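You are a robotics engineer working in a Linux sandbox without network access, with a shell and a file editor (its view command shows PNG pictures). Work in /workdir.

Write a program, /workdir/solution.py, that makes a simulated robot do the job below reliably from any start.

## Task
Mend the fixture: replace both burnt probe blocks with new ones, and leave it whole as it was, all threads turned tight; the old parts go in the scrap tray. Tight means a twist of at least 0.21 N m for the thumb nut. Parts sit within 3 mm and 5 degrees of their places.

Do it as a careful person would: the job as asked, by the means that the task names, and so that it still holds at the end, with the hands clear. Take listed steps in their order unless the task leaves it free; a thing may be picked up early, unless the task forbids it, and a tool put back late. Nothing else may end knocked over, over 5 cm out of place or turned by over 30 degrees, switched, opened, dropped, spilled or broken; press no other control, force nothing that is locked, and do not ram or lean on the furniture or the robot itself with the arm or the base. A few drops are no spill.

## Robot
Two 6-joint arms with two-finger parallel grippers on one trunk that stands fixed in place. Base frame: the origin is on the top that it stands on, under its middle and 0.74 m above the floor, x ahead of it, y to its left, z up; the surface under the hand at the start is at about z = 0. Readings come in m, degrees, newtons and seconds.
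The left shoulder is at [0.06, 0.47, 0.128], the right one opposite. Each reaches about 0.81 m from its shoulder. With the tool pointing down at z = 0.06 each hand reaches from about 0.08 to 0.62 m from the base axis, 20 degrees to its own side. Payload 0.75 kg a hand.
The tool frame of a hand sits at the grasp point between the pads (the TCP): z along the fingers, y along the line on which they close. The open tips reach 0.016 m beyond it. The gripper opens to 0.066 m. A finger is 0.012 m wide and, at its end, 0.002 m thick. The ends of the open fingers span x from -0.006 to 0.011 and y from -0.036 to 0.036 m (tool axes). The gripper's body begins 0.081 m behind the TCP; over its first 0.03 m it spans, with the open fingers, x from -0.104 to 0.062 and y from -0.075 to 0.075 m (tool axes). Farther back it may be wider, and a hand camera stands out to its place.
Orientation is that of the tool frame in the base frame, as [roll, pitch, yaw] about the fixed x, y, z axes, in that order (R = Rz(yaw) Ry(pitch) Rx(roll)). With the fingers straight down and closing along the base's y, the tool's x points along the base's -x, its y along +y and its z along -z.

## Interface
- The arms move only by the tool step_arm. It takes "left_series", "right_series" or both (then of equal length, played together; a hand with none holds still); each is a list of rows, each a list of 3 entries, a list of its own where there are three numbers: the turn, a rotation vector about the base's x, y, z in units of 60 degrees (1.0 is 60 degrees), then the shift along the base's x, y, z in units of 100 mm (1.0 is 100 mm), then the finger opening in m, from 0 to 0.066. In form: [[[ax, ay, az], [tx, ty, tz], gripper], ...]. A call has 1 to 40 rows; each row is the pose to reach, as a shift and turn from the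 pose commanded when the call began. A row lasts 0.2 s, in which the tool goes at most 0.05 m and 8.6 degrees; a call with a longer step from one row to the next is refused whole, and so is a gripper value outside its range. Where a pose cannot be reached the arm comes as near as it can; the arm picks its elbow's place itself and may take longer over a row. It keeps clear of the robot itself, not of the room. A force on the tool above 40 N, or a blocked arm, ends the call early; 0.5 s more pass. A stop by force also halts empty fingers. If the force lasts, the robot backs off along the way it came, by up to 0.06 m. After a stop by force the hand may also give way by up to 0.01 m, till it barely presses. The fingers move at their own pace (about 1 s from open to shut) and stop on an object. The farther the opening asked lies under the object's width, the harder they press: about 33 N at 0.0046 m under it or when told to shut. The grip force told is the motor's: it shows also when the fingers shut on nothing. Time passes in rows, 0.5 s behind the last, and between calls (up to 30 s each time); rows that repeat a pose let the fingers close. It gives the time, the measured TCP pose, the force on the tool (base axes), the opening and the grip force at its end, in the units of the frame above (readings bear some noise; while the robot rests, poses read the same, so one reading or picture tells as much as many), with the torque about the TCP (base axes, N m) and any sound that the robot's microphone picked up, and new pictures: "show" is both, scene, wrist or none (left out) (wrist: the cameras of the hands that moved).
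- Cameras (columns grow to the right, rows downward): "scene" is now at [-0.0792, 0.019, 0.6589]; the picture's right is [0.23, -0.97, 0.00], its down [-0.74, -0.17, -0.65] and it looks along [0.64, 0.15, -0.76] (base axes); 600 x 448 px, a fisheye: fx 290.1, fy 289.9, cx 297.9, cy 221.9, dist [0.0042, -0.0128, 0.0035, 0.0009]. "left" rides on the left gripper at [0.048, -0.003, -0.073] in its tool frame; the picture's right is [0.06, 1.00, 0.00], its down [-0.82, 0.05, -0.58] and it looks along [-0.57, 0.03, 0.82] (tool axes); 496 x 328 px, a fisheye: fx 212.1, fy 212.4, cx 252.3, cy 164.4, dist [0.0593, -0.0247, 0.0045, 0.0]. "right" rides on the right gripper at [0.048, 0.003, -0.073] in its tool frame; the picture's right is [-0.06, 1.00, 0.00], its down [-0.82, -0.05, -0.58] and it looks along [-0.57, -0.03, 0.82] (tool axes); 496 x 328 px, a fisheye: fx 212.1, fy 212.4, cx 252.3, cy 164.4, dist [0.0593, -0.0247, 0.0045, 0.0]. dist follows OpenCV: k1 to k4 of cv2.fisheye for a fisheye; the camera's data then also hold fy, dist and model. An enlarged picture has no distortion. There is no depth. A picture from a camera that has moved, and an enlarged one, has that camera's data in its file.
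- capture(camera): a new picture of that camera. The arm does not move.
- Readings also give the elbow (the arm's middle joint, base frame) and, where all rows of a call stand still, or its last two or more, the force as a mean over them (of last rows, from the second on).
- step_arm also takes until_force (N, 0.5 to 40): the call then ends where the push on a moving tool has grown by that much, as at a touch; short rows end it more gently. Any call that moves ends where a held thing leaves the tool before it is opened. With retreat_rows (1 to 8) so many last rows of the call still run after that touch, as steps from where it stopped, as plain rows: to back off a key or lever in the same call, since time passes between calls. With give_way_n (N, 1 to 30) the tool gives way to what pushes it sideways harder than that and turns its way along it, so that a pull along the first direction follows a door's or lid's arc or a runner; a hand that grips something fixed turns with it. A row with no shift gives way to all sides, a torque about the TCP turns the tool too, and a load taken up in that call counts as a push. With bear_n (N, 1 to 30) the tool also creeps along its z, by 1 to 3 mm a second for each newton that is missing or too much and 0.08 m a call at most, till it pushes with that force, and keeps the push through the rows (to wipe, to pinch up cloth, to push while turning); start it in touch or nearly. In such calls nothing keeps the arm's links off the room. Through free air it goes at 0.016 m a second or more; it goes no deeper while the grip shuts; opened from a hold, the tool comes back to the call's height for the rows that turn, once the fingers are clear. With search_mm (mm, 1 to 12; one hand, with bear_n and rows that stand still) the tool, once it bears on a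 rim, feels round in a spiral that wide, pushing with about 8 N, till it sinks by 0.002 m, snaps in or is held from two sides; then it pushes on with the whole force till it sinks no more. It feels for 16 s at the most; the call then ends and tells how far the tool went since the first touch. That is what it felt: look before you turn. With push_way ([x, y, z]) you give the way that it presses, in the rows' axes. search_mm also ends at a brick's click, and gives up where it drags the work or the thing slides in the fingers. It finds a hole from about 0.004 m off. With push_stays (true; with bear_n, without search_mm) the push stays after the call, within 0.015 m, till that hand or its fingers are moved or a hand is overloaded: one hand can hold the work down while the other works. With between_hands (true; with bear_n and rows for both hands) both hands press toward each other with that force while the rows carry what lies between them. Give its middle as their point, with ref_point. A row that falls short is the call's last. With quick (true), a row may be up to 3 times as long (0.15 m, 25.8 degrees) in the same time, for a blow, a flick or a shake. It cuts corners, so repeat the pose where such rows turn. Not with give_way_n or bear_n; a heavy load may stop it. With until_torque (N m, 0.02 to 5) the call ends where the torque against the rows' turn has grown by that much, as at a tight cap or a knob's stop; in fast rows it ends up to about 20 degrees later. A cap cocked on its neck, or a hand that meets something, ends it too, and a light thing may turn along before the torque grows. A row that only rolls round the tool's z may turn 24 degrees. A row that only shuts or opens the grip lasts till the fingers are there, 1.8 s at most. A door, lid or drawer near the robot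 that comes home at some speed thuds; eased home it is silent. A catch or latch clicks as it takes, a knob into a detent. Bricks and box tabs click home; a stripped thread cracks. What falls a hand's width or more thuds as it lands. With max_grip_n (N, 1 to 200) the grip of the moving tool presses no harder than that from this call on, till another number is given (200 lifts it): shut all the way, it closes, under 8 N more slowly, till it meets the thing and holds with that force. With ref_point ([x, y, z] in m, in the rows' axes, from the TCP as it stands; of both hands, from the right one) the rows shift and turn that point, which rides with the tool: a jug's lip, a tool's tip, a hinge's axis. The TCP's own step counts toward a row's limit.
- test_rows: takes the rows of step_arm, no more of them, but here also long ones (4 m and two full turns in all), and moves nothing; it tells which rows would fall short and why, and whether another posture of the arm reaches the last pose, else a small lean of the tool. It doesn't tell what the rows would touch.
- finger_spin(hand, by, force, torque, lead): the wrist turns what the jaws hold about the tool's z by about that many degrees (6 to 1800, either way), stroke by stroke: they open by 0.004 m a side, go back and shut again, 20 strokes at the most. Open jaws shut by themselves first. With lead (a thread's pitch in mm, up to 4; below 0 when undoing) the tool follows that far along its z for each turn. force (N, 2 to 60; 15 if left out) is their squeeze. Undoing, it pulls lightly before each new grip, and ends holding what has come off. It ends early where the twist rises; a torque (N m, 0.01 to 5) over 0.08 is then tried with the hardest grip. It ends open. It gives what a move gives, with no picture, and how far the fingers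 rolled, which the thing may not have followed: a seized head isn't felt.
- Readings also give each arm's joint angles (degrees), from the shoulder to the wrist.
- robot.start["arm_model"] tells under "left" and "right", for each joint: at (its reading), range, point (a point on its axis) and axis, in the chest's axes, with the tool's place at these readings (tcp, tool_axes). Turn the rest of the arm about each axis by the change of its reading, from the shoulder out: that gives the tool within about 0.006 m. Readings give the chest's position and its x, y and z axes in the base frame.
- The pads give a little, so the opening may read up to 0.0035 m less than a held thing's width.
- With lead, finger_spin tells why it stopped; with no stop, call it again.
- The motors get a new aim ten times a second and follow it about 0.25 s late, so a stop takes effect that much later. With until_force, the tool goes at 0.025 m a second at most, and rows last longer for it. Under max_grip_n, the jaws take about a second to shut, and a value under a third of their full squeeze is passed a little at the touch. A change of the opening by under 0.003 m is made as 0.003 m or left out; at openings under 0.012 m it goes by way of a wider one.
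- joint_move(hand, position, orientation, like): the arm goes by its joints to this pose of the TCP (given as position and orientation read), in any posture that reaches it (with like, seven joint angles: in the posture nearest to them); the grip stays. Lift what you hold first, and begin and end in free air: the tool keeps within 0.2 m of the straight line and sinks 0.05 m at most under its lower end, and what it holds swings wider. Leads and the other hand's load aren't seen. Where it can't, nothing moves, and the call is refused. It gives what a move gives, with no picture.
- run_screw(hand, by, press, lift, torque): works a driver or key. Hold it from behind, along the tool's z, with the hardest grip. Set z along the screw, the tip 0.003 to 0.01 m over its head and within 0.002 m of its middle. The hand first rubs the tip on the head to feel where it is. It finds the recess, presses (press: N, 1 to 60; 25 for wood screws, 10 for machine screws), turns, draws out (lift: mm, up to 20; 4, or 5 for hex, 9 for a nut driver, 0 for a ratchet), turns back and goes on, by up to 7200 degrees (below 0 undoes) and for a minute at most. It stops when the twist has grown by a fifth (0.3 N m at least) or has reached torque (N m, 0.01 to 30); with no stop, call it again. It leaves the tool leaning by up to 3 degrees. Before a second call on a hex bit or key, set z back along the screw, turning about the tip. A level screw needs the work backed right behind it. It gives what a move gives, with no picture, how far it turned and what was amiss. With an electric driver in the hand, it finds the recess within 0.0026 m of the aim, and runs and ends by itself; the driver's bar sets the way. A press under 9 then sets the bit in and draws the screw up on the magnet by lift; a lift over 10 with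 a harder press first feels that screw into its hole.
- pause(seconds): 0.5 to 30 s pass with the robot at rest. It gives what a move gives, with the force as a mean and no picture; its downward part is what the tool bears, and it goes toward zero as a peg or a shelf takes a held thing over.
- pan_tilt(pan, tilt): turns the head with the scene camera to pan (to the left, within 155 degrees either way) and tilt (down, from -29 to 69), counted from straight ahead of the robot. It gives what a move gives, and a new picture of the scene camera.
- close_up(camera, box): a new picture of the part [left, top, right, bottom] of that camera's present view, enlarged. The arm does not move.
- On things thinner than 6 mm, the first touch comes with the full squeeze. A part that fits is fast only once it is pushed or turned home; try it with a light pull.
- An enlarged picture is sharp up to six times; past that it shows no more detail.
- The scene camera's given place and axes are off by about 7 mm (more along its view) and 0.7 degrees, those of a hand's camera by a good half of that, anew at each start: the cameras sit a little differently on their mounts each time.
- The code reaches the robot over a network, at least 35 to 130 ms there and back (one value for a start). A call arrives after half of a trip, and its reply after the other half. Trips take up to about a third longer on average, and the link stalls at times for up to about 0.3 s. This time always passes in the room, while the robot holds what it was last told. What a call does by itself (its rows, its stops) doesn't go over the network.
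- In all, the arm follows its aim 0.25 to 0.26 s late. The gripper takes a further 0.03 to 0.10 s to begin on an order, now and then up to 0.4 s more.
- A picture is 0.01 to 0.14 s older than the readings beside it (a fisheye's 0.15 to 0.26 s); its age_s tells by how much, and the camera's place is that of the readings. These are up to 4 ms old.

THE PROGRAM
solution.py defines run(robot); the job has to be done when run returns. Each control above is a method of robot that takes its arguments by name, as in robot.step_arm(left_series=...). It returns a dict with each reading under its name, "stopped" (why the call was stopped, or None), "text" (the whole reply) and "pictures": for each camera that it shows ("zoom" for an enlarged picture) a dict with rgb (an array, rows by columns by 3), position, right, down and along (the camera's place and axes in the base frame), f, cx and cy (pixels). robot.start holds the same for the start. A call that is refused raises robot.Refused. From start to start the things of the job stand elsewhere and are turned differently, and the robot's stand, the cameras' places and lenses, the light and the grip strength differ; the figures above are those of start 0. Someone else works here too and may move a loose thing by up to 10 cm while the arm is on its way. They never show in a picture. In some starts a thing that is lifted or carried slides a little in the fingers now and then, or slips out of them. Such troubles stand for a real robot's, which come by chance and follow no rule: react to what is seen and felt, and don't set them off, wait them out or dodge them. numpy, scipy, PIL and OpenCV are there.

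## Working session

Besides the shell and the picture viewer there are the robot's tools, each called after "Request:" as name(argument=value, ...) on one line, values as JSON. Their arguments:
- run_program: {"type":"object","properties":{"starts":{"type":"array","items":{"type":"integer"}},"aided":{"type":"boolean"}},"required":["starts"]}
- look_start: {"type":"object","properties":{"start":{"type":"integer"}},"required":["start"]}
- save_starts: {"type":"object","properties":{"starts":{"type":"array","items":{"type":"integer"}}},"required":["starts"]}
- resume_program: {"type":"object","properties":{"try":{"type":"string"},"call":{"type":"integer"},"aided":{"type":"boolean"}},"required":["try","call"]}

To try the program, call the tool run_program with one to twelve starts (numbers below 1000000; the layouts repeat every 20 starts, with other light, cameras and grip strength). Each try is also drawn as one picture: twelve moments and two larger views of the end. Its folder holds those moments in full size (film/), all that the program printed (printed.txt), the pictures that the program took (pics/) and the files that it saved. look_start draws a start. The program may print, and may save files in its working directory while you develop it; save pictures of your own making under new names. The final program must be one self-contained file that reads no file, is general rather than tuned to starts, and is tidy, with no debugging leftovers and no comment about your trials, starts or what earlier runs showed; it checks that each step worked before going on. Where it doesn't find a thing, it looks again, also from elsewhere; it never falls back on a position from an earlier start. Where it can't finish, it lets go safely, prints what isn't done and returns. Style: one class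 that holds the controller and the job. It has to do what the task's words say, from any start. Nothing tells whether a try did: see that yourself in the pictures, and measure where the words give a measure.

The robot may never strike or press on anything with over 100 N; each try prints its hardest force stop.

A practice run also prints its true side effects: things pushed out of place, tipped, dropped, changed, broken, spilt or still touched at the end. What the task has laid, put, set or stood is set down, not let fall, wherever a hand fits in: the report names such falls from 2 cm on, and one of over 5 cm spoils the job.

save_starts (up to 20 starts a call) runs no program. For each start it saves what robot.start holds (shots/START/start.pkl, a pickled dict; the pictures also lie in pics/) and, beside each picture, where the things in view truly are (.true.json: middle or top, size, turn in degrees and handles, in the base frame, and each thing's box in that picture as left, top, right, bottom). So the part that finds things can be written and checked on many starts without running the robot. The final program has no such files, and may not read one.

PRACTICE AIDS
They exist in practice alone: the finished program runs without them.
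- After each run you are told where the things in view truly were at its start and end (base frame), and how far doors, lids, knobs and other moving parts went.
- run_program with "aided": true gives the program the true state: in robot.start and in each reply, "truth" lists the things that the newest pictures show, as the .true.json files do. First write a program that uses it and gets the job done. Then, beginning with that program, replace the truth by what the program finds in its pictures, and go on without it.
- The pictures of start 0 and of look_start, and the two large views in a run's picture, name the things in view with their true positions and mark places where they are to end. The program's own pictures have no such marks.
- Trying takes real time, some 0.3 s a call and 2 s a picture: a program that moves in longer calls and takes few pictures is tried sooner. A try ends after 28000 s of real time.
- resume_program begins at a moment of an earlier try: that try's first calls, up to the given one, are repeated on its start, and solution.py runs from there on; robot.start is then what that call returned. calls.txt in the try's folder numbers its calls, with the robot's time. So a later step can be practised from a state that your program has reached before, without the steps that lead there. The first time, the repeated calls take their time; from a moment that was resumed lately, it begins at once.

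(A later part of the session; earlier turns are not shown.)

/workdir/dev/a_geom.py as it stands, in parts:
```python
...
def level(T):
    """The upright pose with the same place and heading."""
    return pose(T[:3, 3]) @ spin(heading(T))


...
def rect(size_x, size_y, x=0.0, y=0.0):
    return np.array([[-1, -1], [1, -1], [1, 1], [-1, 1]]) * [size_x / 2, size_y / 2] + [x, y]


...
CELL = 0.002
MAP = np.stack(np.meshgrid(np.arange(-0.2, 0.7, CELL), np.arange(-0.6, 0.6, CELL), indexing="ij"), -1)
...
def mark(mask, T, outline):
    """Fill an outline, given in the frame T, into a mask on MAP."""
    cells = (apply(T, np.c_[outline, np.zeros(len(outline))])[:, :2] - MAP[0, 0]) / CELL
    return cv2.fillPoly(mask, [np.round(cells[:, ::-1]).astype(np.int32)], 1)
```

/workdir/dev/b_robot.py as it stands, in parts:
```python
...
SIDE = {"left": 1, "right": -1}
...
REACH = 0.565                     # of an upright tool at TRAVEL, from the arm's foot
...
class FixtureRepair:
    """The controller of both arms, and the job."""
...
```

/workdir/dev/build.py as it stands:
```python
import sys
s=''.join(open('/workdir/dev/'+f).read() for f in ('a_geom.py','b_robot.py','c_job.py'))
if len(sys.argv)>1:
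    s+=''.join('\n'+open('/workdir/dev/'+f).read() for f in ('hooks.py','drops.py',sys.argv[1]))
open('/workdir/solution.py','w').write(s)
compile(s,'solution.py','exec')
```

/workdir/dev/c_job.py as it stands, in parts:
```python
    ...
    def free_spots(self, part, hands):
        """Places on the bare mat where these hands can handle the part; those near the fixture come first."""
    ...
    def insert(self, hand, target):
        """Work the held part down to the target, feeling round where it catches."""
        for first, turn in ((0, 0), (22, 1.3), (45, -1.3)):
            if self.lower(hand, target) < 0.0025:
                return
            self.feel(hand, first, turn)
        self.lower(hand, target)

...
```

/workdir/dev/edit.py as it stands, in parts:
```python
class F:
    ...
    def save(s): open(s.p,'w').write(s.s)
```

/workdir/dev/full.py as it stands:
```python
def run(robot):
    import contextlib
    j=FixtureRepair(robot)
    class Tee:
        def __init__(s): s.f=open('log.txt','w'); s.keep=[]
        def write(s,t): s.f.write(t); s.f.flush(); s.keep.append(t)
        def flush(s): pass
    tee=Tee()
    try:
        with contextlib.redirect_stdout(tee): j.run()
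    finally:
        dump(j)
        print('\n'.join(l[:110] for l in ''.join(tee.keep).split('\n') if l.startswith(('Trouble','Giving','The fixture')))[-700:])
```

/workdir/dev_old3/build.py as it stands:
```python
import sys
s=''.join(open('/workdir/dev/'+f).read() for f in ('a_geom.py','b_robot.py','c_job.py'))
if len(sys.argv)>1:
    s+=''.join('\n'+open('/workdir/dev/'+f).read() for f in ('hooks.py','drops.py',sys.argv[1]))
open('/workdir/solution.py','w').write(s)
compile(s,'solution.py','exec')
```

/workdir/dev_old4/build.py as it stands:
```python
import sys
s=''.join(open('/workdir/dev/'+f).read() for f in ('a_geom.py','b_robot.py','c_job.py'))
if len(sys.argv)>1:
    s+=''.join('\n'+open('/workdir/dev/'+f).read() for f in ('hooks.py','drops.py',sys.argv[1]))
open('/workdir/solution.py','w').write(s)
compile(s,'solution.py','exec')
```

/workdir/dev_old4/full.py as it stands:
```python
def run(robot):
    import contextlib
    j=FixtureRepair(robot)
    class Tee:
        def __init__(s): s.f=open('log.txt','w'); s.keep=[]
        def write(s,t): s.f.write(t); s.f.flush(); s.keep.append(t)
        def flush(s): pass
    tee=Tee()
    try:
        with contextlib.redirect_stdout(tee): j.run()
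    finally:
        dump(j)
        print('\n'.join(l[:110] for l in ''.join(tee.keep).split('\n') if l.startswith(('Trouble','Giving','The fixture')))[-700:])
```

```bash
cd /workdir; rm -rf dev_old5; cp -r dev dev_old5; python3 dev/build.py full.py; wc -l solution.py
```

```text
1809 solution.py
```

Request:
run_program(starts=[51,52,53,54,55,56,57,58,59,60,61,62])

```text
start 51: the program ran to its end; ended at 1326 s after 554 calls; force stops 0; side effects: none; picture: runs/036_start51/film.png
truly, at the start (base frame, m): probe block middle [0.156, -0.232, 0.023], turned -61.0 degrees; probe block middle [0.225, 0.0, 0.049], turned -90.0 degrees; probe block middle [0.185, -0.284, 0.023], turned -61.0 degrees; guide plate middle [0.225, 0.0, 0.053], turned -90.0 degrees; nest plate middle [0.225, 0.0, 0.063], turned -90.0 degrees; thumb nut middle [0.225, 0.07, 0.075], turned -90.0 degrees; thumb nut middle [0.225, -0.07, 0.075], turned -90.0 degrees; burnt probe block middle [0.225, 0.034, 0.049], turned -90.0 degrees; burnt probe block middle [0.225, -0.034, 0.049], turned -90.0 degrees; scrap tray inside top [0.305, 0.27, 0.004], turned -90.0 degrees; leaflet middle [0.498, -0.006, 0.133], turned -91.0 degrees; block tray middle [0.171, -0.258, 0.008], turned -61.0 degrees; scrap tray middle [0.305, 0.27, 0.013], turned -90.0 degrees
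truly, at the end (base frame, m): probe block middle [0.225, -0.034, 0.049], turned -90.0 degrees; probe block middle [0.225, 0.0, 0.049], turned -90.0 degrees; probe block middle [0.225, 0.034, 0.049], turned -90.0 degrees; guide plate middle [0.225, 0.001, 0.053], turned -90.0 degrees; nest plate middle [0.225, 0.001, 0.063], turned -90.0 degrees; thumb nut middle [0.225, 0.07, 0.075], turned -161.0 degrees; thumb nut middle [0.225, -0.07, 0.075], turned 169.0 degrees; burnt probe block middle [0.304, 0.245, 0.023], turned -89.0 degrees; burnt probe block middle [0.303, 0.303, 0.023], turned -90.0 degrees; scrap tray inside top [0.305, 0.27, 0.004], turned -90.0 degrees; scrap tray middle [0.305, 0.27, 0.013], turned -90.0 degrees; block tray middle [0.171, -0.258, 0.008], turned -61.0 degrees
The fixture is mended.

start 52: the program ran to its end; ended at 1451 s after 611 calls; force stops 0; side effects: none; picture: runs/036_start52/film.png
truly, at the start (base frame, m): probe block middle [0.334, -0.258, 0.023], turned -128.0 degrees; probe block middle [0.275, -0.05, 0.049], turned -90.0 degrees; probe block middle [0.297, -0.305, 0.023], turned -128.0 degrees; guide plate middle [0.275, -0.05, 0.053], turned -90.0 degrees; nest plate middle [0.275, -0.05, 0.063], turned -90.0 degrees; thumb nut middle [0.275, 0.02, 0.075], turned -90.0 degrees; thumb nut middle [0.275, -0.12, 0.075], turned -90.0 degrees; burnt probe block middle [0.275, -0.016, 0.049], turned -90.0 degrees; burnt probe block middle [0.275, -0.084, 0.049], turned -90.0 degrees; scrap tray inside top [0.355, 0.22, 0.004], turned -90.0 degrees; block tray middle [0.315, -0.281, 0.008], turned -128.0 degrees; scrap tray middle [0.355, 0.22, 0.013], turned -90.0 degrees; leaflet middle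 [0.577, -0.111, 0.133], turned -101.0 degrees
truly, at the end (base frame, m): probe block middle [0.275, -0.016, 0.049], turned -90.0 degrees; probe block middle [0.275, -0.05, 0.049], turned -90.0 degrees; probe block middle [0.275, -0.084, 0.049], turned -90.0 degrees; guide plate middle [0.275, -0.051, 0.053], turned -90.0 degrees; nest plate middle [0.274, -0.051, 0.063], turned -90.0 degrees; thumb nut middle [0.275, 0.02, 0.075], turned -142.0 degrees; thumb nut middle [0.275, -0.12, 0.075], turned -151.0 degrees; burnt probe block middle [0.357, 0.199, 0.023], turned -88.0 degrees; burnt probe block middle [0.357, 0.254, 0.023], turned -89.0 degrees; scrap tray inside top [0.355, 0.22, 0.004], turned -90.0 degrees; block tray middle [0.315, -0.281, 0.008], turned -128.0 degrees; scrap tray middle [0.355, 0.22, 0.013], turned -90.0 degrees
Trouble: the nut isn't where it was.
The fixture is mended.

start 53: the program ran to its end; ended at 1382 s after 583 calls; force stops 0; side effects: none; picture: runs/036_start53/film.png
truly, at the start (base frame, m): probe block middle [0.148, -0.209, 0.023], turned -117.0 degrees; probe block middle [0.175, 0.05, 0.049], turned -90.0 degrees; probe block middle [0.121, -0.262, 0.023], turned -117.0 degrees; guide plate middle [0.175, 0.05, 0.053], turned -90.0 degrees; nest plate middle [0.175, 0.05, 0.063], turned -90.0 degrees; thumb nut middle [0.175, 0.12, 0.075], turned -90.0 degrees; thumb nut middle [0.175, -0.02, 0.075], turned -90.0 degrees; burnt probe block middle [0.175, 0.084, 0.049], turned -90.0 degrees; burnt probe block middle [0.175, 0.016, 0.049], turned -90.0 degrees; scrap tray inside top [0.255, 0.32, 0.004], turned -90.0 degrees; leaflet middle [0.492, 0.138, 0.133], turned -92.0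 degrees; scrap tray middle [0.255, 0.32, 0.013], turned -90.0 degrees; block tray middle [0.134, -0.235, 0.008], turned -117.0 degrees
truly, at the end (base frame, m): probe block middle [0.175, 0.016, 0.049], turned -90.0 degrees; probe block middle [0.175, 0.05, 0.049], turned -90.0 degrees; probe block middle [0.175, 0.084, 0.049], turned -90.0 degrees; guide plate middle [0.175, 0.051, 0.053], turned -90.0 degrees; nest plate middle [0.175, 0.051, 0.063], turned -90.0 degrees; thumb nut middle [0.175, 0.12, 0.075], turned 177.0 degrees; thumb nut middle [0.175, -0.02, 0.075], turned -160.0 degrees; burnt probe block middle [0.257, 0.295, 0.023], turned -89.0 degrees; burnt probe block middle [0.254, 0.356, 0.023], turned -89.0 degrees; scrap tray inside top [0.255, 0.32, 0.004], turned -90.0 degrees; scrap tray middle [0.255, 0.32, 0.013], turned -90.0 degrees; block tray middle [0.134, -0.235, 0.008], turned -117.0 degrees; leaflet middle [0.492, 0.138, 0.133], turned -92.0 degrees
The fixture is mended.

start 54: the program ran to its end; ended at 1477 s after 621 calls; force stops 0; side effects: none; picture: runs/036_start54/film.png
truly, at the start (base frame, m): probe block middle [0.315, -0.281, 0.023], turned -70.0 degrees; probe block middle [0.325, -0.1, 0.049], turned -90.0 degrees; probe block middle [0.335, -0.338, 0.023], turned -70.0 degrees; guide plate middle [0.325, -0.1, 0.053], turned -90.0 degrees; nest plate middle [0.325, -0.1, 0.063], turned -90.0 degrees; thumb nut middle [0.325, -0.03, 0.075], turned -90.0 degrees; thumb nut middle [0.325, -0.17, 0.075], turned -90.0 degrees; burnt probe block middle [0.325, -0.066, 0.049], turned -90.0 degrees; burnt probe block middle [0.325, -0.134, 0.049], turned -90.0 degrees; scrap tray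 inside top [0.405, 0.17, 0.004], turned -90.0 degrees; scrap tray middle [0.405, 0.17, 0.013], turned -90.0 degrees; block tray middle [0.325, -0.31, 0.008], turned -70.0 degrees; leaflet middle [0.594, -0.088, 0.133], turned -95.0 degrees
truly, at the end (base frame, m): probe block middle [0.325, -0.066, 0.049], turned -90.0 degrees; probe block middle [0.325, -0.1, 0.049], turned -90.0 degrees; probe block middle [0.325, -0.134, 0.049], turned -90.0 degrees; guide plate middle [0.325, -0.1, 0.053], turned -90.0 degrees; nest plate middle [0.325, -0.1, 0.063], turned -90.0 degrees; thumb nut middle [0.325, -0.03, 0.075], turned -145.0 degrees; thumb nut middle [0.325, -0.17, 0.075], turned -145.0 degrees; burnt probe block middle [0.406, 0.144, 0.023], turned -89.0 degrees; burnt probe block middle [0.404, 0.203, 0.023], turned -90.0 degrees; scrap tray inside top [0.405, 0.17, 0.004], turned -90.0 degrees; block tray middle [0.325, -0.31, 0.008], turned -70.0 degrees; scrap tray middle [0.405, 0.17, 0.013], turned -90.0 degrees
The fixture is mended.

start 55: the program ran to its end; ended at 1520 s after 638 calls; force stops 0; side effects: none; picture: runs/036_start55/film.png
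truly, at the start (base frame, m): probe block middle [0.221, -0.336, 0.023], turned -85.0 degrees; probe block middle [0.275, -0.05, 0.049], turned -90.0 degrees; probe block middle [0.227, -0.396, 0.023], turned -85.0 degrees; guide plate middle [0.275, -0.05, 0.053], turned -90.0 degrees; nest plate middle [0.275, -0.05, 0.063], turned -90.0 degrees; thumb nut middle [0.275, 0.02, 0.075], turned -90.0 degrees; thumb nut middle [0.275, -0.12, 0.075], turned -90.0 degrees; burnt probe block middle [0.275, -0.016, 0.049], turned -90.0 degrees; burnt probe block middle [0.275, -0.084, 0.049], turned -90.0 degrees; scrap tray inside top [0.355, 0.22, 0.004], turned -90.0 degrees; block tray middle [0.224, -0.366, 0.008], turned -85.0 degrees; scrap tray middle [0.355, 0.22, 0.013], turned -90.0 degrees; leaflet middle [0.582, 0.013, 0.133], turned -80.0 degrees
truly, at the end (base frame, m): probe block middle [0.275, -0.016, 0.049], turned -90.0 degrees; probe block middle [0.275, -0.05, 0.049], turned -90.0 degrees; probe block middle [0.275, -0.084, 0.049], turned -90.0 degrees; guide plate middle [0.275, -0.05, 0.053], turned -90.0 degrees; nest plate middle [0.275, -0.05, 0.063], turned -90.0 degrees; thumb nut middle [0.275, 0.02, 0.075], turned 172.0 degrees; thumb nut middle [0.275, -0.12, 0.075], turned 31.0 degrees; burnt probe block middle [0.355, 0.193, 0.023], turned -90.0 degrees; burnt probe block middle [0.356, 0.253, 0.023], turned -90.0 degrees; scrap tray inside top [0.355, 0.22, 0.004], turned -90.0 degrees; block tray middle [0.224, -0.366, 0.008], turned -85.0 degrees; scrap tray middle [0.355, 0.22, 0.013], turned -90.0 degrees
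Trouble: the nut left the fingers.
Trouble: the nut isn't where it was.
Trouble: the guide plate left the fingers.
The fixture is mended.

start 56: the program ran to its end; ended at 1423 s after 581 calls; force stops 0; side effects: none; picture: runs/036_start56/film.png
truly, at the start (base frame, m): probe block middle [0.303, -0.217, 0.023], turned -60.0 degrees; probe block middle [0.325, 0.0, 0.049], turned -90.0 degrees; probe block middle [0.333, -0.269, 0.023], turned -60.0 degrees; guide plate middle [0.325, 0.0, 0.053], turned -90.0 degrees; nest plate middle [0.325, 0.0, 0.063], turned -90.0 degrees; thumb nut middle [0.325, 0.07, 0.075], turned -90.0 degrees; thumb nut middle [0.325, -0.07, 0.075], turned -90.0 degrees; burnt probe block middle [0.325, 0.034, 0.049], turned -90.0 degrees; burnt probe block middle [0.325, -0.034, 0.049], turned -90.0 degrees; scrap tray inside top [0.405, 0.27, 0.004], turned -90.0 degrees; block tray middle [0.318, -0.243, 0.008], turned -60.0 degrees; scrap tray middle [0.405, 0.27, 0.013], turned -90.0 degrees; leaflet middle [0.648, 0.054, 0.133], turned -92.0 degrees
truly, at the end (base frame, m): probe block middle [0.325, 0.034, 0.049], turned -90.0 degrees; probe block middle [0.325, 0.0, 0.049], turned -90.0 degrees; probe block middle [0.325, -0.034, 0.049], turned -90.0 degrees; guide plate middle [0.325, 0.0, 0.053], turned -90.0 degrees; nest plate middle [0.324, 0.0, 0.063], turned -90.0 degrees; thumb nut middle [0.325, 0.07, 0.075], turned -157.0 degrees; thumb nut middle [0.325, -0.07, 0.075], turned -147.0 degrees; burnt probe block middle [0.408, 0.242, 0.023], turned -90.0 degrees; burnt probe block middle [0.406, 0.304, 0.023], turned -89.0 degrees; scrap tray inside top [0.405, 0.27, 0.004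], turned -90.0 degrees; scrap tray middle [0.405, 0.27, 0.013], turned -90.0 degrees; block tray middle [0.318, -0.243, 0.008], turned -60.0 degrees
The fixture is mended.

start 57: the program ran to its end; ended at 1441 s after 584 calls; force stops 0; side effects: none; picture: runs/036_start57/film.png
truly, at the start (base frame, m): probe block middle [0.194, -0.25, 0.023], turned -117.0 degrees; probe block middle [0.225, 0.0, 0.049], turned -90.0 degrees; probe block middle [0.167, -0.303, 0.023], turned -117.0 degrees; guide plate middle [0.225, 0.0, 0.053], turned -90.0 degrees; nest plate middle [0.225, 0.0, 0.063], turned -90.0 degrees; thumb nut middle [0.225, 0.07, 0.075], turned -90.0 degrees; thumb nut middle [0.225, -0.07, 0.075], turned -90.0 degrees; burnt probe block middle [0.225, 0.034, 0.049], turned -90.0 degrees; burnt probe block middle [0.225, -0.034, 0.049], turned -90.0 degrees; scrap tray inside top [0.305, 0.27, 0.004], turned -90.0 degrees; leaflet middle [0.515, 0.081, 0.133], turned -92.0 degrees; block tray middle [0.18, -0.277, 0.008], turned -117.0 degrees; scrap tray middle [0.305, 0.27, 0.013], turned -90.0 degrees
truly, at the end (base frame, m): probe block middle [0.225, -0.034, 0.049], turned -90.0 degrees; probe block middle [0.225, 0.0, 0.049], turned -90.0 degrees; probe block middle [0.225, 0.034, 0.049], turned -90.0 degrees; guide plate middle [0.225, -0.001, 0.053], turned -90.0 degrees; nest plate middle [0.225, -0.001, 0.063], turned -90.0 degrees; thumb nut middle [0.225, 0.07, 0.075], turned 175.0 degrees; thumb nut middle [0.225, -0.07, 0.075], turned -147.0 degrees; burnt probe block middle [0.304, 0.242, 0.023], turned -90.0 degrees; burnt probe block middle [0.301, 0.303, 0.023], turned -90.0 degrees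; scrap tray inside top [0.305, 0.27, 0.004], turned -90.0 degrees; scrap tray middle [0.305, 0.27, 0.013], turned -90.0 degrees; block tray middle [0.18, -0.277, 0.008], turned -117.0 degrees
Trouble: the nest plate left the fingers.
The fixture is mended.

start 58: the program ran to its end; ended at 1423 s after 587 calls; force stops 0; side effects: none; picture: runs/036_start58/film.png
truly, at the start (base frame, m): probe block middle [0.266, -0.344, 0.023], turned -78.0 degrees; probe block middle [0.325, -0.1, 0.049], turned -90.0 degrees; probe block middle [0.279, -0.403, 0.023], turned -78.0 degrees; guide plate middle [0.325, -0.1, 0.053], turned -90.0 degrees; nest plate middle [0.325, -0.1, 0.063], turned -90.0 degrees; thumb nut middle [0.325, -0.03, 0.075], turned -90.0 degrees; thumb nut middle [0.325, -0.17, 0.075], turned -90.0 degrees; burnt probe block middle [0.325, -0.066, 0.049], turned -90.0 degrees; burnt probe block middle [0.325, -0.134, 0.049], turned -90.0 degrees; scrap tray inside top [0.405, 0.17, 0.004], turned -90.0 degrees; block tray middle [0.273, -0.374, 0.008], turned -78.0 degrees; scrap tray middle [0.405, 0.17, 0.013], turned -90.0 degrees; leaflet middle [0.641, -0.119, 0.133], turned -87.0 degrees
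truly, at the end (base frame, m): probe block middle [0.325, -0.066, 0.049], turned -90.0 degrees; probe block middle [0.325, -0.1, 0.049], turned -90.0 degrees; probe block middle [0.325, -0.134, 0.049], turned -90.0 degrees; guide plate middle [0.325, -0.1, 0.053], turned -90.0 degrees; nest plate middle [0.325, -0.1, 0.063], turned -90.0 degrees; thumb nut middle [0.325, -0.03, 0.075], turned -145.0 degrees; thumb nut middle [0.325, -0.17, 0.075], turned -146.0 degrees; burnt probe block middle [0.403, 0.145, 0.023], turned -90.0 degrees; burnt probe block middle [0.401, 0.201, 0.023], turned -90.0 degrees; scrap tray inside top [0.405, 0.17, 0.004], turned -90.0 degrees; block tray middle [0.273, -0.374, 0.008], turned -78.0 degrees; scrap tray middle [0.405, 0.17, 0.013], turned -90.0 degrees
The fixture is mended.

start 59: the program ran to its end; ended at 1454 s after 609 calls; force stops 0; side effects: none; picture: runs/036_start59/film.png
truly, at the start (base frame, m): probe block middle [0.252, -0.356, 0.023], turned -68.0 degrees; probe block middle [0.275, -0.1, 0.049], turned -90.0 degrees; probe block middle [0.274, -0.411, 0.023], turned -68.0 degrees; guide plate middle [0.275, -0.1, 0.053], turned -90.0 degrees; nest plate middle [0.275, -0.1, 0.063], turned -90.0 degrees; thumb nut middle [0.275, -0.03, 0.075], turned -90.0 degrees; thumb nut middle [0.275, -0.17, 0.075], turned -90.0 degrees; burnt probe block middle [0.275, -0.066, 0.049], turned -90.0 degrees; burnt probe block middle [0.275, -0.134, 0.049], turned -90.0 degrees; scrap tray inside top [0.355, 0.17, 0.004], turned -90.0 degrees; block tray middle [0.263, -0.384, 0.008], turned -68.0 degrees; leaflet middle [0.529, -0.163, 0.133], turned -88.0 degrees; scrap tray middle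 [0.355, 0.17, 0.013], turned -90.0 degrees
truly, at the end (base frame, m): probe block middle [0.275, -0.134, 0.049], turned -90.0 degrees; probe block middle [0.275, -0.1, 0.049], turned -90.0 degrees; probe block middle [0.275, -0.066, 0.049], turned -90.0 degrees; guide plate middle [0.275, -0.1, 0.053], turned -90.0 degrees; nest plate middle [0.275, -0.1, 0.063], turned -90.0 degrees; thumb nut middle [0.275, -0.03, 0.075], turned -148.0 degrees; thumb nut middle [0.275, -0.17, 0.075], turned -146.0 degrees; burnt probe block middle [0.354, 0.143, 0.023], turned -90.0 degrees; burnt probe block middle [0.357, 0.206, 0.023], turned -89.0 degrees; scrap tray inside top [0.355, 0.17, 0.004], turned -90.0 degrees; block tray middle [0.263, -0.384, 0.008], turned -68.0 degrees; leaflet middle [0.529, -0.163, 0.133], turned -88.0 degrees; scrap tray middle [0.355, 0.17, 0.013], turned -90.0 degrees
The fixture is mended.

start 60: the program ran to its end; ended at 1415 s after 606 calls; force stops 0; side effects: none; picture: runs/036_start60/film.png
truly, at the start (base frame, m): probe block middle [0.242, -0.368, 0.023], turned -62.0 degrees; probe block middle [0.175, -0.1, 0.049], turned -90.0 degrees; probe block middle [0.271, -0.42, 0.023], turned -62.0 degrees; guide plate middle [0.175, -0.1, 0.053], turned -90.0 degrees; nest plate middle [0.175, -0.1, 0.063], turned -90.0 degrees; thumb nut middle [0.175, -0.03, 0.075], turned -90.0 degrees; thumb nut middle [0.175, -0.17, 0.075], turned -90.0 degrees; burnt probe block middle [0.175, -0.066, 0.049], turned -90.0 degrees; burnt probe block middle [0.175, -0.134, 0.049], turned -90.0 degrees; scrap tray inside top [0.255, 0.17, 0.004], turned -90.0 degrees; block tray middle [0.257, -0.394, 0.008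], turned -62.0 degrees; scrap tray middle [0.255, 0.17, 0.013], turned -90.0 degrees; leaflet middle [0.496, -0.055, 0.133], turned -90.0 degrees
truly, at the end (base frame, m): probe block middle [0.175, -0.066, 0.049], turned -90.0 degrees; probe block middle [0.175, -0.1, 0.049], turned -90.0 degrees; probe block middle [0.175, -0.134, 0.049], turned -90.0 degrees; guide plate middle [0.175, -0.1, 0.053], turned -90.0 degrees; nest plate middle [0.175, -0.101, 0.063], turned -90.0 degrees; thumb nut middle [0.175, -0.03, 0.075], turned -145.0 degrees; thumb nut middle [0.175, -0.17, 0.075], turned -147.0 degrees; burnt probe block middle [0.254, 0.145, 0.023], turned -90.0 degrees; burnt probe block middle [0.252, 0.206, 0.023], turned -90.0 degrees; scrap tray inside top [0.255, 0.17, 0.004], turned -90.0 degrees; block tray middle [0.257, -0.394, 0.008], turned -62.0 degrees; scrap tray middle [0.255, 0.17, 0.013], turned -90.0 degrees
Trouble: the nest plate left the fingers.
The fixture is mended.

start 61: the program ran to its end; ended at 1383 s after 563 calls; force stops 0; side effects: none; picture: runs/036_start61/film.png
truly, at the start (base frame, m): probe block middle [0.339, -0.281, 0.023], turned -108.0 degrees; probe block middle [0.275, -0.05, 0.049], turned -90.0 degrees; probe block middle [0.32, -0.338, 0.023], turned -108.0 degrees; guide plate middle [0.275, -0.05, 0.053], turned -90.0 degrees; nest plate middle [0.275, -0.05, 0.063], turned -90.0 degrees; thumb nut middle [0.275, 0.02, 0.075], turned -90.0 degrees; thumb nut middle [0.275, -0.12, 0.075], turned -90.0 degrees; burnt probe block middle [0.275, -0.016, 0.049], turned -90.0 degrees; burnt probe block middle [0.275, -0.084, 0.049], turned -90.0 degrees; scrap tray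 inside top [0.355, 0.22, 0.004], turned -90.0 degrees; block tray middle [0.33, -0.309, 0.008], turned -108.0 degrees; scrap tray middle [0.355, 0.22, 0.013], turned -90.0 degrees; leaflet middle [0.606, -0.04, 0.133], turned -90.0 degrees
truly, at the end (base frame, m): probe block middle [0.275, -0.084, 0.049], turned -90.0 degrees; probe block middle [0.275, -0.05, 0.049], turned -90.0 degrees; probe block middle [0.275, -0.016, 0.049], turned -90.0 degrees; guide plate middle [0.275, -0.05, 0.053], turned -90.0 degrees; nest plate middle [0.274, -0.05, 0.063], turned -90.0 degrees; thumb nut middle [0.275, 0.02, 0.075], turned 172.0 degrees; thumb nut middle [0.275, -0.12, 0.075], turned -169.0 degrees; burnt probe block middle [0.356, 0.193, 0.023], turned -89.0 degrees; burnt probe block middle [0.355, 0.252, 0.023], turned -89.0 degrees; scrap tray inside top [0.355, 0.22, 0.004], turned -90.0 degrees; block tray middle [0.33, -0.309, 0.008], turned -108.0 degrees; scrap tray middle [0.355, 0.22, 0.013], turned -90.0 degrees
The fixture is mended.

start 62: the program ran to its end; ended at 1111 s after 492 calls; force stops 0; side effects: none; picture: runs/036_start62/film.png
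truly, at the start (base frame, m): probe block middle [0.302, -0.314, 0.023], turned -97.0 degrees; probe block middle [0.325, -0.1, 0.049], turned -90.0 degrees; probe block middle [0.294, -0.374, 0.023], turned -97.0 degrees; guide plate middle [0.325, -0.1, 0.053], turned -90.0 degrees; nest plate middle [0.325, -0.1, 0.063], turned -90.0 degrees; thumb nut middle [0.325, -0.03, 0.075], turned -90.0 degrees; thumb nut middle [0.325, -0.17, 0.075], turned -90.0 degrees; burnt probe block middle [0.325, -0.066, 0.049], turned -90.0 degrees; burnt probe block middle [0.325, -0.134, 0.049], turned -90.0 degrees; scrap tray inside top [0.405, 0.17, 0.004], turned -90.0 degrees; scrap tray middle [0.405, 0.17, 0.013], turned -90.0 degrees; block tray middle [0.298, -0.344, 0.008], turned -97.0 degrees; leaflet middle [0.592, -0.185, 0.133], turned -89.0 degrees
truly, at the end (base frame, m): probe block middle [0.302, -0.314, 0.023], turned -97.0 degrees; probe block middle [0.325, -0.1, 0.049], turned -90.0 degrees; probe block middle [0.294, -0.374, 0.023], turned -97.0 degrees; guide plate middle [0.2, 0.05, 0.004], turned -90.0 degrees; nest plate middle [0.114, -0.161, 0.006], turned -90.0 degrees; thumb nut middle [0.199, -0.192, 0.008], turned -139.0 degrees; thumb nut middle [0.199, -0.103, 0.008], turned -130.0 degrees; burnt probe block middle [0.325, -0.066, 0.049], turned -90.0 degrees; burnt probe block middle [0.399, -0.465, 0.019], turned 90.0 degrees; scrap tray inside top [0.405, 0.17, 0.004], turned -90.0 degrees; block tray middle [0.298, -0.344, 0.008], turned -97.0 degrees; scrap tray middle [0.405, 0.17, 0.013], turned -90.0 degrees; leaflet middle [0.592, -0.185, 0.133], turned -89.0 degrees
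Trouble: there is no room for the burnt block.
Trouble: there is no room for the burnt block.
Trouble: there is no room for the burnt block.
Trouble: there is no room for the burnt block.
Trouble: there is no room for the burnt block.
Trouble: the burnt block isn't where it was.
Trouble: there is no room for the burnt block.
Trouble: there is no room for the burnt block.
Giving up: a step failed 8 times. Not done: put the burnt blocks in the scrap tray; fit the new blocks; put th
```

```bash
cd /workdir; grep -n "Trouble\|^==\|choose_\|search_view\|STOPPED" runs/036_start62/log.txt | cut -c1-200 | sed -n 20,140p
```

```text
97:== [174] t=434.9 find_burnt [] -> 
104:== [188] t=472.5 take_off ['right', 'burnt block'] -> 
105:Trouble: there is no room for the burnt block.
106:   [192] choose_landing [ 398. -474.] lean 0 tool pitch 0 heading 90
111:== [204] t=506.6 set_down ['right'] -> 
112:== [205] t=508.0 free_hands [] -> 
114:   [208] search_view burnt block True [ 397.33 -475.     -0.57] lean 0 heading 0
115:== [208] t=513.5 look_for ['burnt block'] -> 
117:   [214] search_view burnt block True [ 397.28 -474.62   -0.66] lean 0 heading 0
118:   [214] choose_grasp [ 397.27 -470.92   26.84] pitch 0 heading 90 roll 0 need 0 (0.05, True)
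122:== [222] t=539.4 pick_up ['right', 'burnt block'] -> True
123:Trouble: there is no room for the burnt block.
124:   [226] choose_landing [ 220. -262.] lean 0 tool pitch 0 heading 90
129:== [237] t=571.7 set_down ['right'] -> 
130:== [238] t=572.7 free_hands [] -> 
134:   [241] search_view burnt block True [ 221.5  -262.24    0.24] lean 6 heading 0
135:== [241] t=576.6 look_for ['burnt block'] -> 
139:   [246] search_view burnt block True [ 221.06 -263.07   -0.31] lean 0 heading -0
140:   [246] choose_grasp [ 221.07 -259.37   27.19] pitch 0 heading 90 roll 0 need 0 (0.05, True)
144:== [254] t=605.6 pick_up ['right', 'burnt block'] -> True
145:   [254] choose_landing [ 398. -474.] lean 0 tool pitch 0 heading 90
150:== [266] t=633.4 set_down ['right'] -> 
152:   [269] search_view burnt block True [ 397.09 -474.41   -0.95] lean 0 heading 0
153:   [269] choose_grasp [ 397.07 -470.71   26.55] pitch 0 heading 90 roll 0 need 0 (0.05, True)
157:== [278] t=658.6 pick_up ['right', 'burnt block'] -> True
158:Trouble: there is no room for the burnt block.
159:   [282] choose_landing [  34. -154.] lean 0 tool pitch -0 heading 90
164:== [294] t=693.6 set_down ['right'] -> 
165:== [295] t=694.6 free_hands [] -> 
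167:   [299] search_view burnt block True [  35.34 -155.86    0.3 ] lean 0 heading -0
168:== [299] t=698.9 look_for ['burnt block'] -> 
170:   [307] search_view burnt block True [  35.28 -156.1    -0.3 ] lean 0 heading -0
171:   [307] choose_grasp [  35.3 -152.4   27.2] pitch 0 heading 90 roll 0 need 0 (0.05, True)
175:== [315] t=730.1 pick_up ['right', 'burnt block'] -> True
176:Trouble: there is no room for the burnt block.
177:   [319] choose_landing [ 398. -474.] lean 0 tool pitch -0 heading 90
182:== [330] t=763.9 set_down ['right'] -> 
183:== [331] t=764.9 free_hands [] -> 
185:   [334] search_view burnt block True [ 397.33 -474.1    -0.53] lean 0 heading 1
186:== [334] t=770.4 look_for ['burnt block'] -> 
188:   [340] search_view burnt block True [ 397.16 -474.2    -0.83] lean 0 heading 0
189:   [340] choose_grasp [ 397.14 -470.5    26.67] pitch 0 heading 90 roll 0 need 0 (0.05, True)
193:== [349] t=800.9 pick_up ['right', 'burnt block'] -> True
194:Trouble: there is no room for the burnt block.
195:   [353] choose_landing [ 218. -262.] lean 0 tool pitch -0 heading 90
200:== [364] t=833.1 set_down ['right'] -> 
201:== [365] t=834.1 free_hands [] -> 
205:   [368] search_view burnt block True [ 221.38 -261.34   -5.49] lean 6 heading 0
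206:== [368] t=837.8 look_for ['burnt block'] -> 
208:   [374] search_view burnt block True [ 219.83 -259.62   -6.81] lean 7 heading 0
209:   [374] choose_grasp [ 223.17 -261.6    12.05] pitch 0 heading 0 roll 6 need 3 (0.038, False)
212:Trouble: the burnt block isn't where it was.
213:== [386] t=873.1 free_hands [] -> 
215:   [388] search_view burnt block True [ 219.89 -261.92   -5.17] lean 5 heading 0
216:== [388] t=875.5 look_for ['burnt block'] -> 
218:   [394] search_view burnt block True [ 219.35 -259.96   -6.2 ] lean 6 heading 0
219:   [394] choose_grasp [ 222.89 -262.01   12.66] pitch 0 heading 0 roll 6 need 2 (0.038, False)
223:== [404] t=911.9 pick_up ['right', 'burnt block'] -> False
224:   [404] choose_landing [ 398. -474.] lean 0 tool pitch 2 heading -180
229:== [421] t=960.2 set_down ['right'] -> 
231:   [424] search_view burnt block True [ 398.9  -475.12   -0.25] lean 0 heading 175
232:   [424] choose_grasp [ 399.25 -471.43   27.25] pitch 0 heading 85 roll 0 need 0 (0.05, True)
236:== [433] t=987.1 pick_up ['right', 'burnt block'] -> True
237:Trouble: there is no room for the burnt block.
238:   [437] choose_landing [  34. -154.] lean 0 tool pitch -0 heading 90
243:== [449] t=1021.8 set_down ['right'] -> 
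244:== [450] t=1023.0 free_hands [] -> 
246:   [454] search_view burnt block True [  34.85 -154.59    0.47] lean 0 heading -180
247:== [454] t=1027.3 look_for ['burnt block'] -> 
249:   [462] search_view burnt block True [  34.73 -154.49    0.09] lean 0 heading -180
250:   [462] choose_grasp [  34.72 -150.79   27.59] pitch 0 heading 90 roll 0 need 0 (0.05, True)
254:== [473] t=1070.0 pick_up ['right', 'burnt block'] -> True
255:Trouble: there is no room for the burnt block.
257:   [477] choose_landing [ 398. -474.] lean 0 tool pitch 0 heading 90
262:== [489] t=1104.8 set_down ['right'] -> 
263:== [490] t=1105.9 free_hands [] -> 
```

View /workdir/runs/036_start62/film.png

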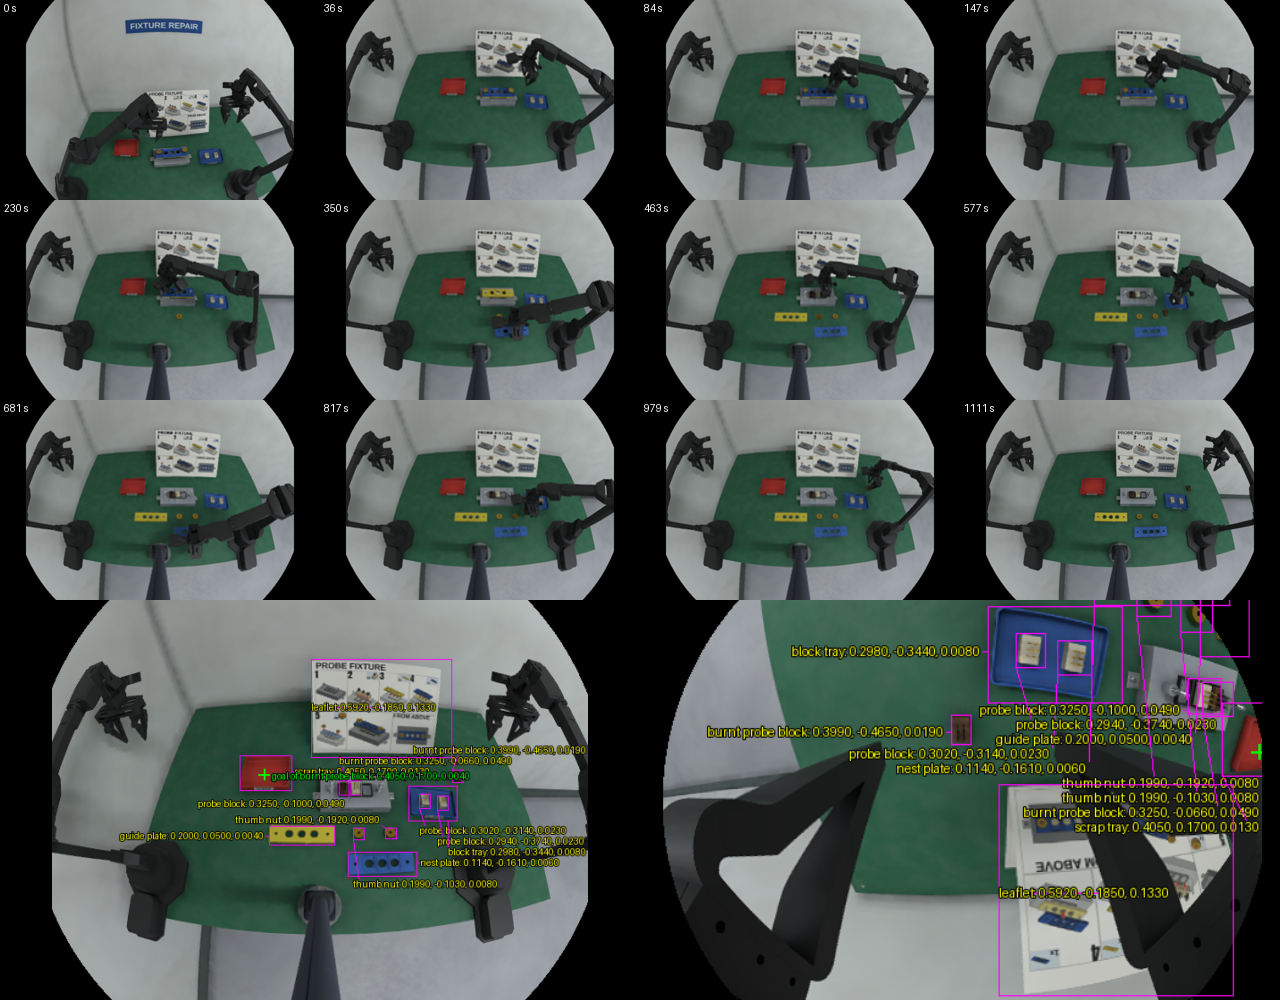

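```bash
cd /workdir; sed -n 1,105p runs/036_start62/log.txt | grep -n "^==\|choose_\|find_" | cut -c1-160; ls runs/036_start62/ck | sort -n | head -40 | tr '\n' ' '
cat > /tmp/m1.py <<'EOF'
import sys,pickle,numpy as np,cv2
sys.path.insert(0,'/workdir')
src=''.join(open('/workdir/dev/'+f).read() for f in ('a_geom.py','b_robot.py','c_job.py'))
exec(src)
def load(path):
    j=FixtureRepair.__new__(FixtureRepair); j.__dict__.update(pickle.load(open('/workdir/runs/'+path,'rb'))); return j
def draw(j, spots=(), spots2=()):
    im=np.dstack([j.mat*60+ (j.headroom>=.1)*60, j.mat*140, (j.headroom<.1)*60]).astype(np.uint8)
    radii=[norm(MAP-j.hands[h]['points'][0,:2],axis=2) for h in SIDE]
    both=(np.max(radii,0)<REACH)
    im[both]=im[both]//2+np.array([0,0,120],np.uint8)
    for p in j.parts:
        if p['seen']:
            m=np.zeros_like(j.mat); mark(m,level(p['pose']),rect(*p['size'][:2])); im[m>0]=(0,255,255)
    m=np.zeros_like(j.mat); mark(m,j.fixture,rect(.11,.2)); im[m>0]=(200,200,200)
    for S,c in ((spots,(255,255,255)),(spots2,(255,0,255))):
        for k,T in enumerate(S):
            r,cc=((T[:2,3]-MAP[0,0])/CELL).astype(int); cv2.circle(im,(int(cc),int(r)),5 if k==0 else 2,c,-1)
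    return im[::-1,::-1]
if __name__=='__main__':
    ims=[]
    for ck in sys.argv[2:]:
        j=load(sys.argv[1]+'/ck/'+ck+'.pkl')
        part=[a['part'] for a in j.hands.values() if a['part']][0]
        ims.append(draw(j,j.free_spots(part,['right']),j.free_spots(part,SIDE)))
    cv2.imwrite('/tmp/m1.png',np.hstack(ims))
EOF
```

```text
3:   [13] fit#3 find_fixture share 0.83 d [-2.57 -2.41 -0.51 -0.28 -0.65 -0.14]
4:   [13] find_fixture [ 325.34 -106.39    0.      0.      0.     -0.14] head [-0.06  0.02  4.74  0.28  0.65 -0.  ]
5:   [14] find_trays [ 297.09 -350.26    0.      0.      0.     -7.13] [404. 165.   0.   0.   0.   0.]
20:== [31] t=40.0 get_ready [] -> 
28:== [47] t=83.9 straddle ['right', 'nut'] -> 
36:== [65] t=147.4 unscrew ['right', 'nut'] -> 
37:   [65] choose_landing [ 200. -106.] lean 0 tool pitch -0 heading 60
42:== [74] t=166.1 set_down ['right'] -> 
43:== [74] t=166.1 set_aside ['nut'] -> 
51:== [91] t=216.6 straddle ['right', 'nut'] -> 
59:== [109] t=280.0 unscrew ['right', 'nut'] -> 
60:   [109] choose_landing [ 200. -194.] lean 0 tool pitch 0 heading 60
65:== [120] t=306.1 set_down ['right'] -> 
66:== [120] t=306.1 set_aside ['nut'] -> 
73:== [133] t=339.4 take_off ['right', 'nest plate'] -> 
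74:   [133] choose_landing [ 112. -166.] lean 0 tool pitch -0 heading 90
79:== [145] t=366.8 set_down ['right'] -> 
80:== [145] t=366.8 set_aside ['nest plate'] -> 
87:== [160] t=405.7 take_off ['right', 'guide plate'] -> 
88:   [160] choose_landing [200.  44.] lean 0 tool pitch -0 heading 90
93:== [171] t=430.6 set_down ['right'] -> 
94:== [171] t=430.6 set_aside ['guide plate'] -> 
97:== [174] t=434.9 find_burnt [] -> 
104:== [188] t=472.5 take_off ['right', 'burnt block'] -> 
31.pkl 47.pkl 65.pkl 74.pkl 91.pkl 109.pkl 120.pkl 133.pkl 145.pkl 160.pkl 171.pkl 174.pkl 188.pkl 204.pkl 205.pkl 208.pkl 222.pkl 237.pkl 238.pkl 241.pkl 254.pkl 266.pkl 278.pkl 294.pkl 295.pkl 299.pkl 315.pkl 330.pkl 331.pkl 334.pkl 349.pkl 364.pkl 365.pkl 368.pkl 386.pkl 388.pkl 404.pkl 421.pkl 433.pkl 449.pkl 
```

```bash
cd /workdir; python3 /tmp/m1.py 036_start62 65 160 188 && python3 -c "
import cv2;im=cv2.imread('/tmp/m1.png');print(im.shape)"; ls runs/036_start62/pics | head -30
```

```text
(450, 1800, 3)
000_left.json
000_left.png
000_right.json
000_right.png
000_scene.json
000_scene.png
003_zoom.json
003_zoom.png
006_zoom.json
006_zoom.png
009_zoom.json
009_zoom.png
011_zoom.json
011_zoom.png
012_scene.json
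012_scene.png
013_scene.json
013_scene.png
014_zoom.json
014_zoom.png
015_scene.json
015_scene.png
019_zoom.json
019_zoom.png
021_zoom.json
021_zoom.png
023_zoom.json
023_zoom.png
032_zoom.json
032_zoom.png
```

View /tmp/m1.png

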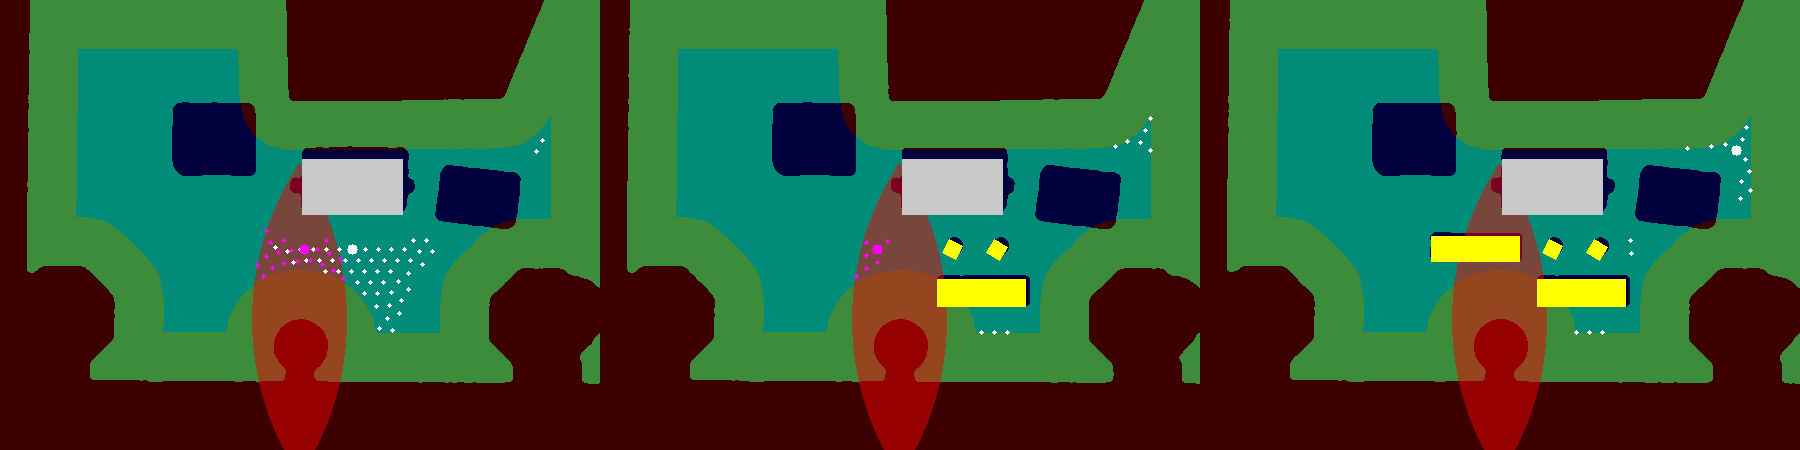

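```bash
cd /workdir; sed -n 196,223p runs/036_start62/log.txt | cut -c1-170; ls runs/036_start51/ runs/036_start51/film; tail -5 runs/036_start51/log.txt; cat dev/mont.py
```

```text
   [356] fit#65 sight_held share 0.99 d [-0.34 -0.14  0.2  -0.    0.32 -0.1 ]
   [356] sight_held tips in part [-0.14 -0.36 11.25] pitch -0.4 heading 89.9
   [358] t=820.6 settle right n=2 ok=True miss [-1.06  0.05  0.41 -0.14 -0.03  0.08]
   [361] lower -0.3 lag 2.4
== [364] t=833.1 set_down ['right'] -> 
== [365] t=834.1 free_hands [] -> 
   [368] fit#66 sight_loose share 0.64 d [ 0.72  0.39 -0.05  0.1  -0.14  0.54] [ 219. -264.    0.] lean 0 merit 0.37
   [368] fit#67 sight_loose share 0.83 d [ 1.23  1.13 -1.01  0.34 -0.04  0.17] [ 222. -261.  -11.] lean 0 merit 0.43
   [368] fit#68 sight_loose share 0.97 d [ 0.08  0.08 -0.27  0.31 -0.27 -0.53] [ 221. -261.   -5.] lean 6 merit 0.58
   [368] search_view burnt block True [ 221.38 -261.34   -5.49] lean 6 heading 0
== [368] t=837.8 look_for ['burnt block'] -> 
   [374] fit#69 sight_loose share 0.81 d [-0.65  0.62 -1.32  1.88  1.9  -0.06] [ 220. -260.   -7.] lean 7 merit 0.56
   [374] search_view burnt block True [ 219.83 -259.62   -6.81] lean 7 heading 0
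   [374] choose_grasp [ 223.17 -261.6    12.05] pitch 0 heading 0 roll 6 need 3 (0.038, False)
   [379] t=864.4 settle right n=2 ok=True miss [ 0.86  1.03  0.87  0.21 -0.19 -0.2 ]
   [380] fit#70 sight_loose share 0.55 d [-0.23 -1.06  0.67 -2.17 -0.11  0.4 ] [ 220. -261.   -6.] lean 5 merit 0.43
Trouble: the burnt block isn't where it was.
== [386] t=873.1 free_hands [] -> 
   [388] fit#71 sight_loose share 0.98 d [-0.86 -0.12  1.71 -1.03  0.91  0.3 ] [ 220. -262.   -5.] lean 5 merit 0.59
   [388] search_view burnt block True [ 219.89 -261.92   -5.17] lean 5 heading 0
== [388] t=875.5 look_for ['burnt block'] -> 
   [394] fit#72 sight_loose share 0.81 d [-0.56  0.87 -1.09  1.34  0.3  -0.01] [ 219. -260.   -6.] lean 6 merit 0.54
   [394] search_view burnt block True [ 219.35 -259.96   -6.2 ] lean 6 heading 0
   [394] choose_grasp [ 222.89 -262.01   12.66] pitch 0 heading 0 roll 6 need 2 (0.038, False)
   [397] t=895.0 settle right n=1 ok=True miss [ 0.41  0.51  0.    0.04  0.12 -0.18]
   [398] fit#73 sight_loose share 0.85 d [-1.21 -1.99  4.31 -5.22 -2.9  -2.75] [ 220. -262.   -2.] lean 4 merit 0.63
   [402] t=908.6 settle right n=4 ok=True miss [ 0.47 -0.19  1.43 -0.06 -0.01 -0.16]
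== [404] t=911.9 pick_up ['right', 'burnt block'] -> False
runs/036_start51/:
calls.txt
ck
film
film.png
fits
job.pkl
log.pkl
log.txt
pics
printed.txt
solution.py
views

runs/036_start51/film:
00_0s.png
01_30s.png
02_82s.png
03_169s.png
04_270s.png
05_393s.png
06_549s.png
07_646s.png
08_764s.png
09_943s.png
10_1108s.png
11_1326s.png
   [548] fit#133 sight_seated share 0.97 d [ 0.08 -0.2  -0.28  0.64  0.04 -0.47]
   [548] sight_seated nut True raised 0.0
== [548] t=1317.4 screw_down ['nut'] -> 
The fixture is mended.
== [552] t=1321.8 free_hands [] -> 
import sys, numpy as np
from PIL import Image, ImageDraw
def mont(files,out,cols=3,w=600):
    ims=[Image.open(f).convert('RGB') for f in files]
    ims=[im.resize((w,int(im.height*w/im.width)),Image.LANCZOS) for im in ims]
    rows=[ims[i:i+cols] for i in range(0,len(ims),cols)]
    H=sum(max(i.height for i in r) for r in rows)
    M=Image.new('RGB',(w*min(cols,len(ims)),H)); y=0;k=0
    for r in rows:
        for j,im in enumerate(r):
            M.paste(im,(j*w,y)); ImageDraw.Draw(M).text((j*w+3,y+3),files[k].split('/')[-1],fill=(255,255,0));k+=1
        y+=max(i.height for i in r)
    M.save(out)
if __name__=='__main__':
    mont(sys.argv[4:],sys.argv[1],int(sys.argv[2]),int(sys.argv[3]))
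```

```bash
cd /workdir; cat > /tmp/ends.py <<'EOF'
import sys,glob,os,re,pickle
import numpy as np
from PIL import Image, ImageDraw
run=sys.argv[1]
ims=[]
for d in sorted(glob.glob(f'/workdir/runs/{run}_start*'),key=lambda s:int(s.split('start')[-1])):
    z=sorted(glob.glob(d+'/pics/*_zoom.png'),key=lambda s:int(os.path.basename(s).split('_')[0]))
    im=Image.open(z[-1]).convert('RGB').resize((400,400),Image.LANCZOS)
    ImageDraw.Draw(im).text((4,4),d.split('/')[-1],fill=(255,255,0)); ims.append(im)
cols=4
M=Image.new('RGB',(400*cols,400*((len(ims)+cols-1)//cols)))
for k,im in enumerate(ims): M.paste(im,(k%cols*400,k//cols*400))
M.save('/tmp/ends.png')
EOF
python3 /tmp/ends.py 036; cd runs/036_start62/fits; python3 /workdir/dev/mont.py /tmp/a.png 3 520 066_0.jpg 068_0.jpg 069_0.jpg 070_0.jpg 072_0.jpg 073_0.jpg
```

```text
(no output)
```

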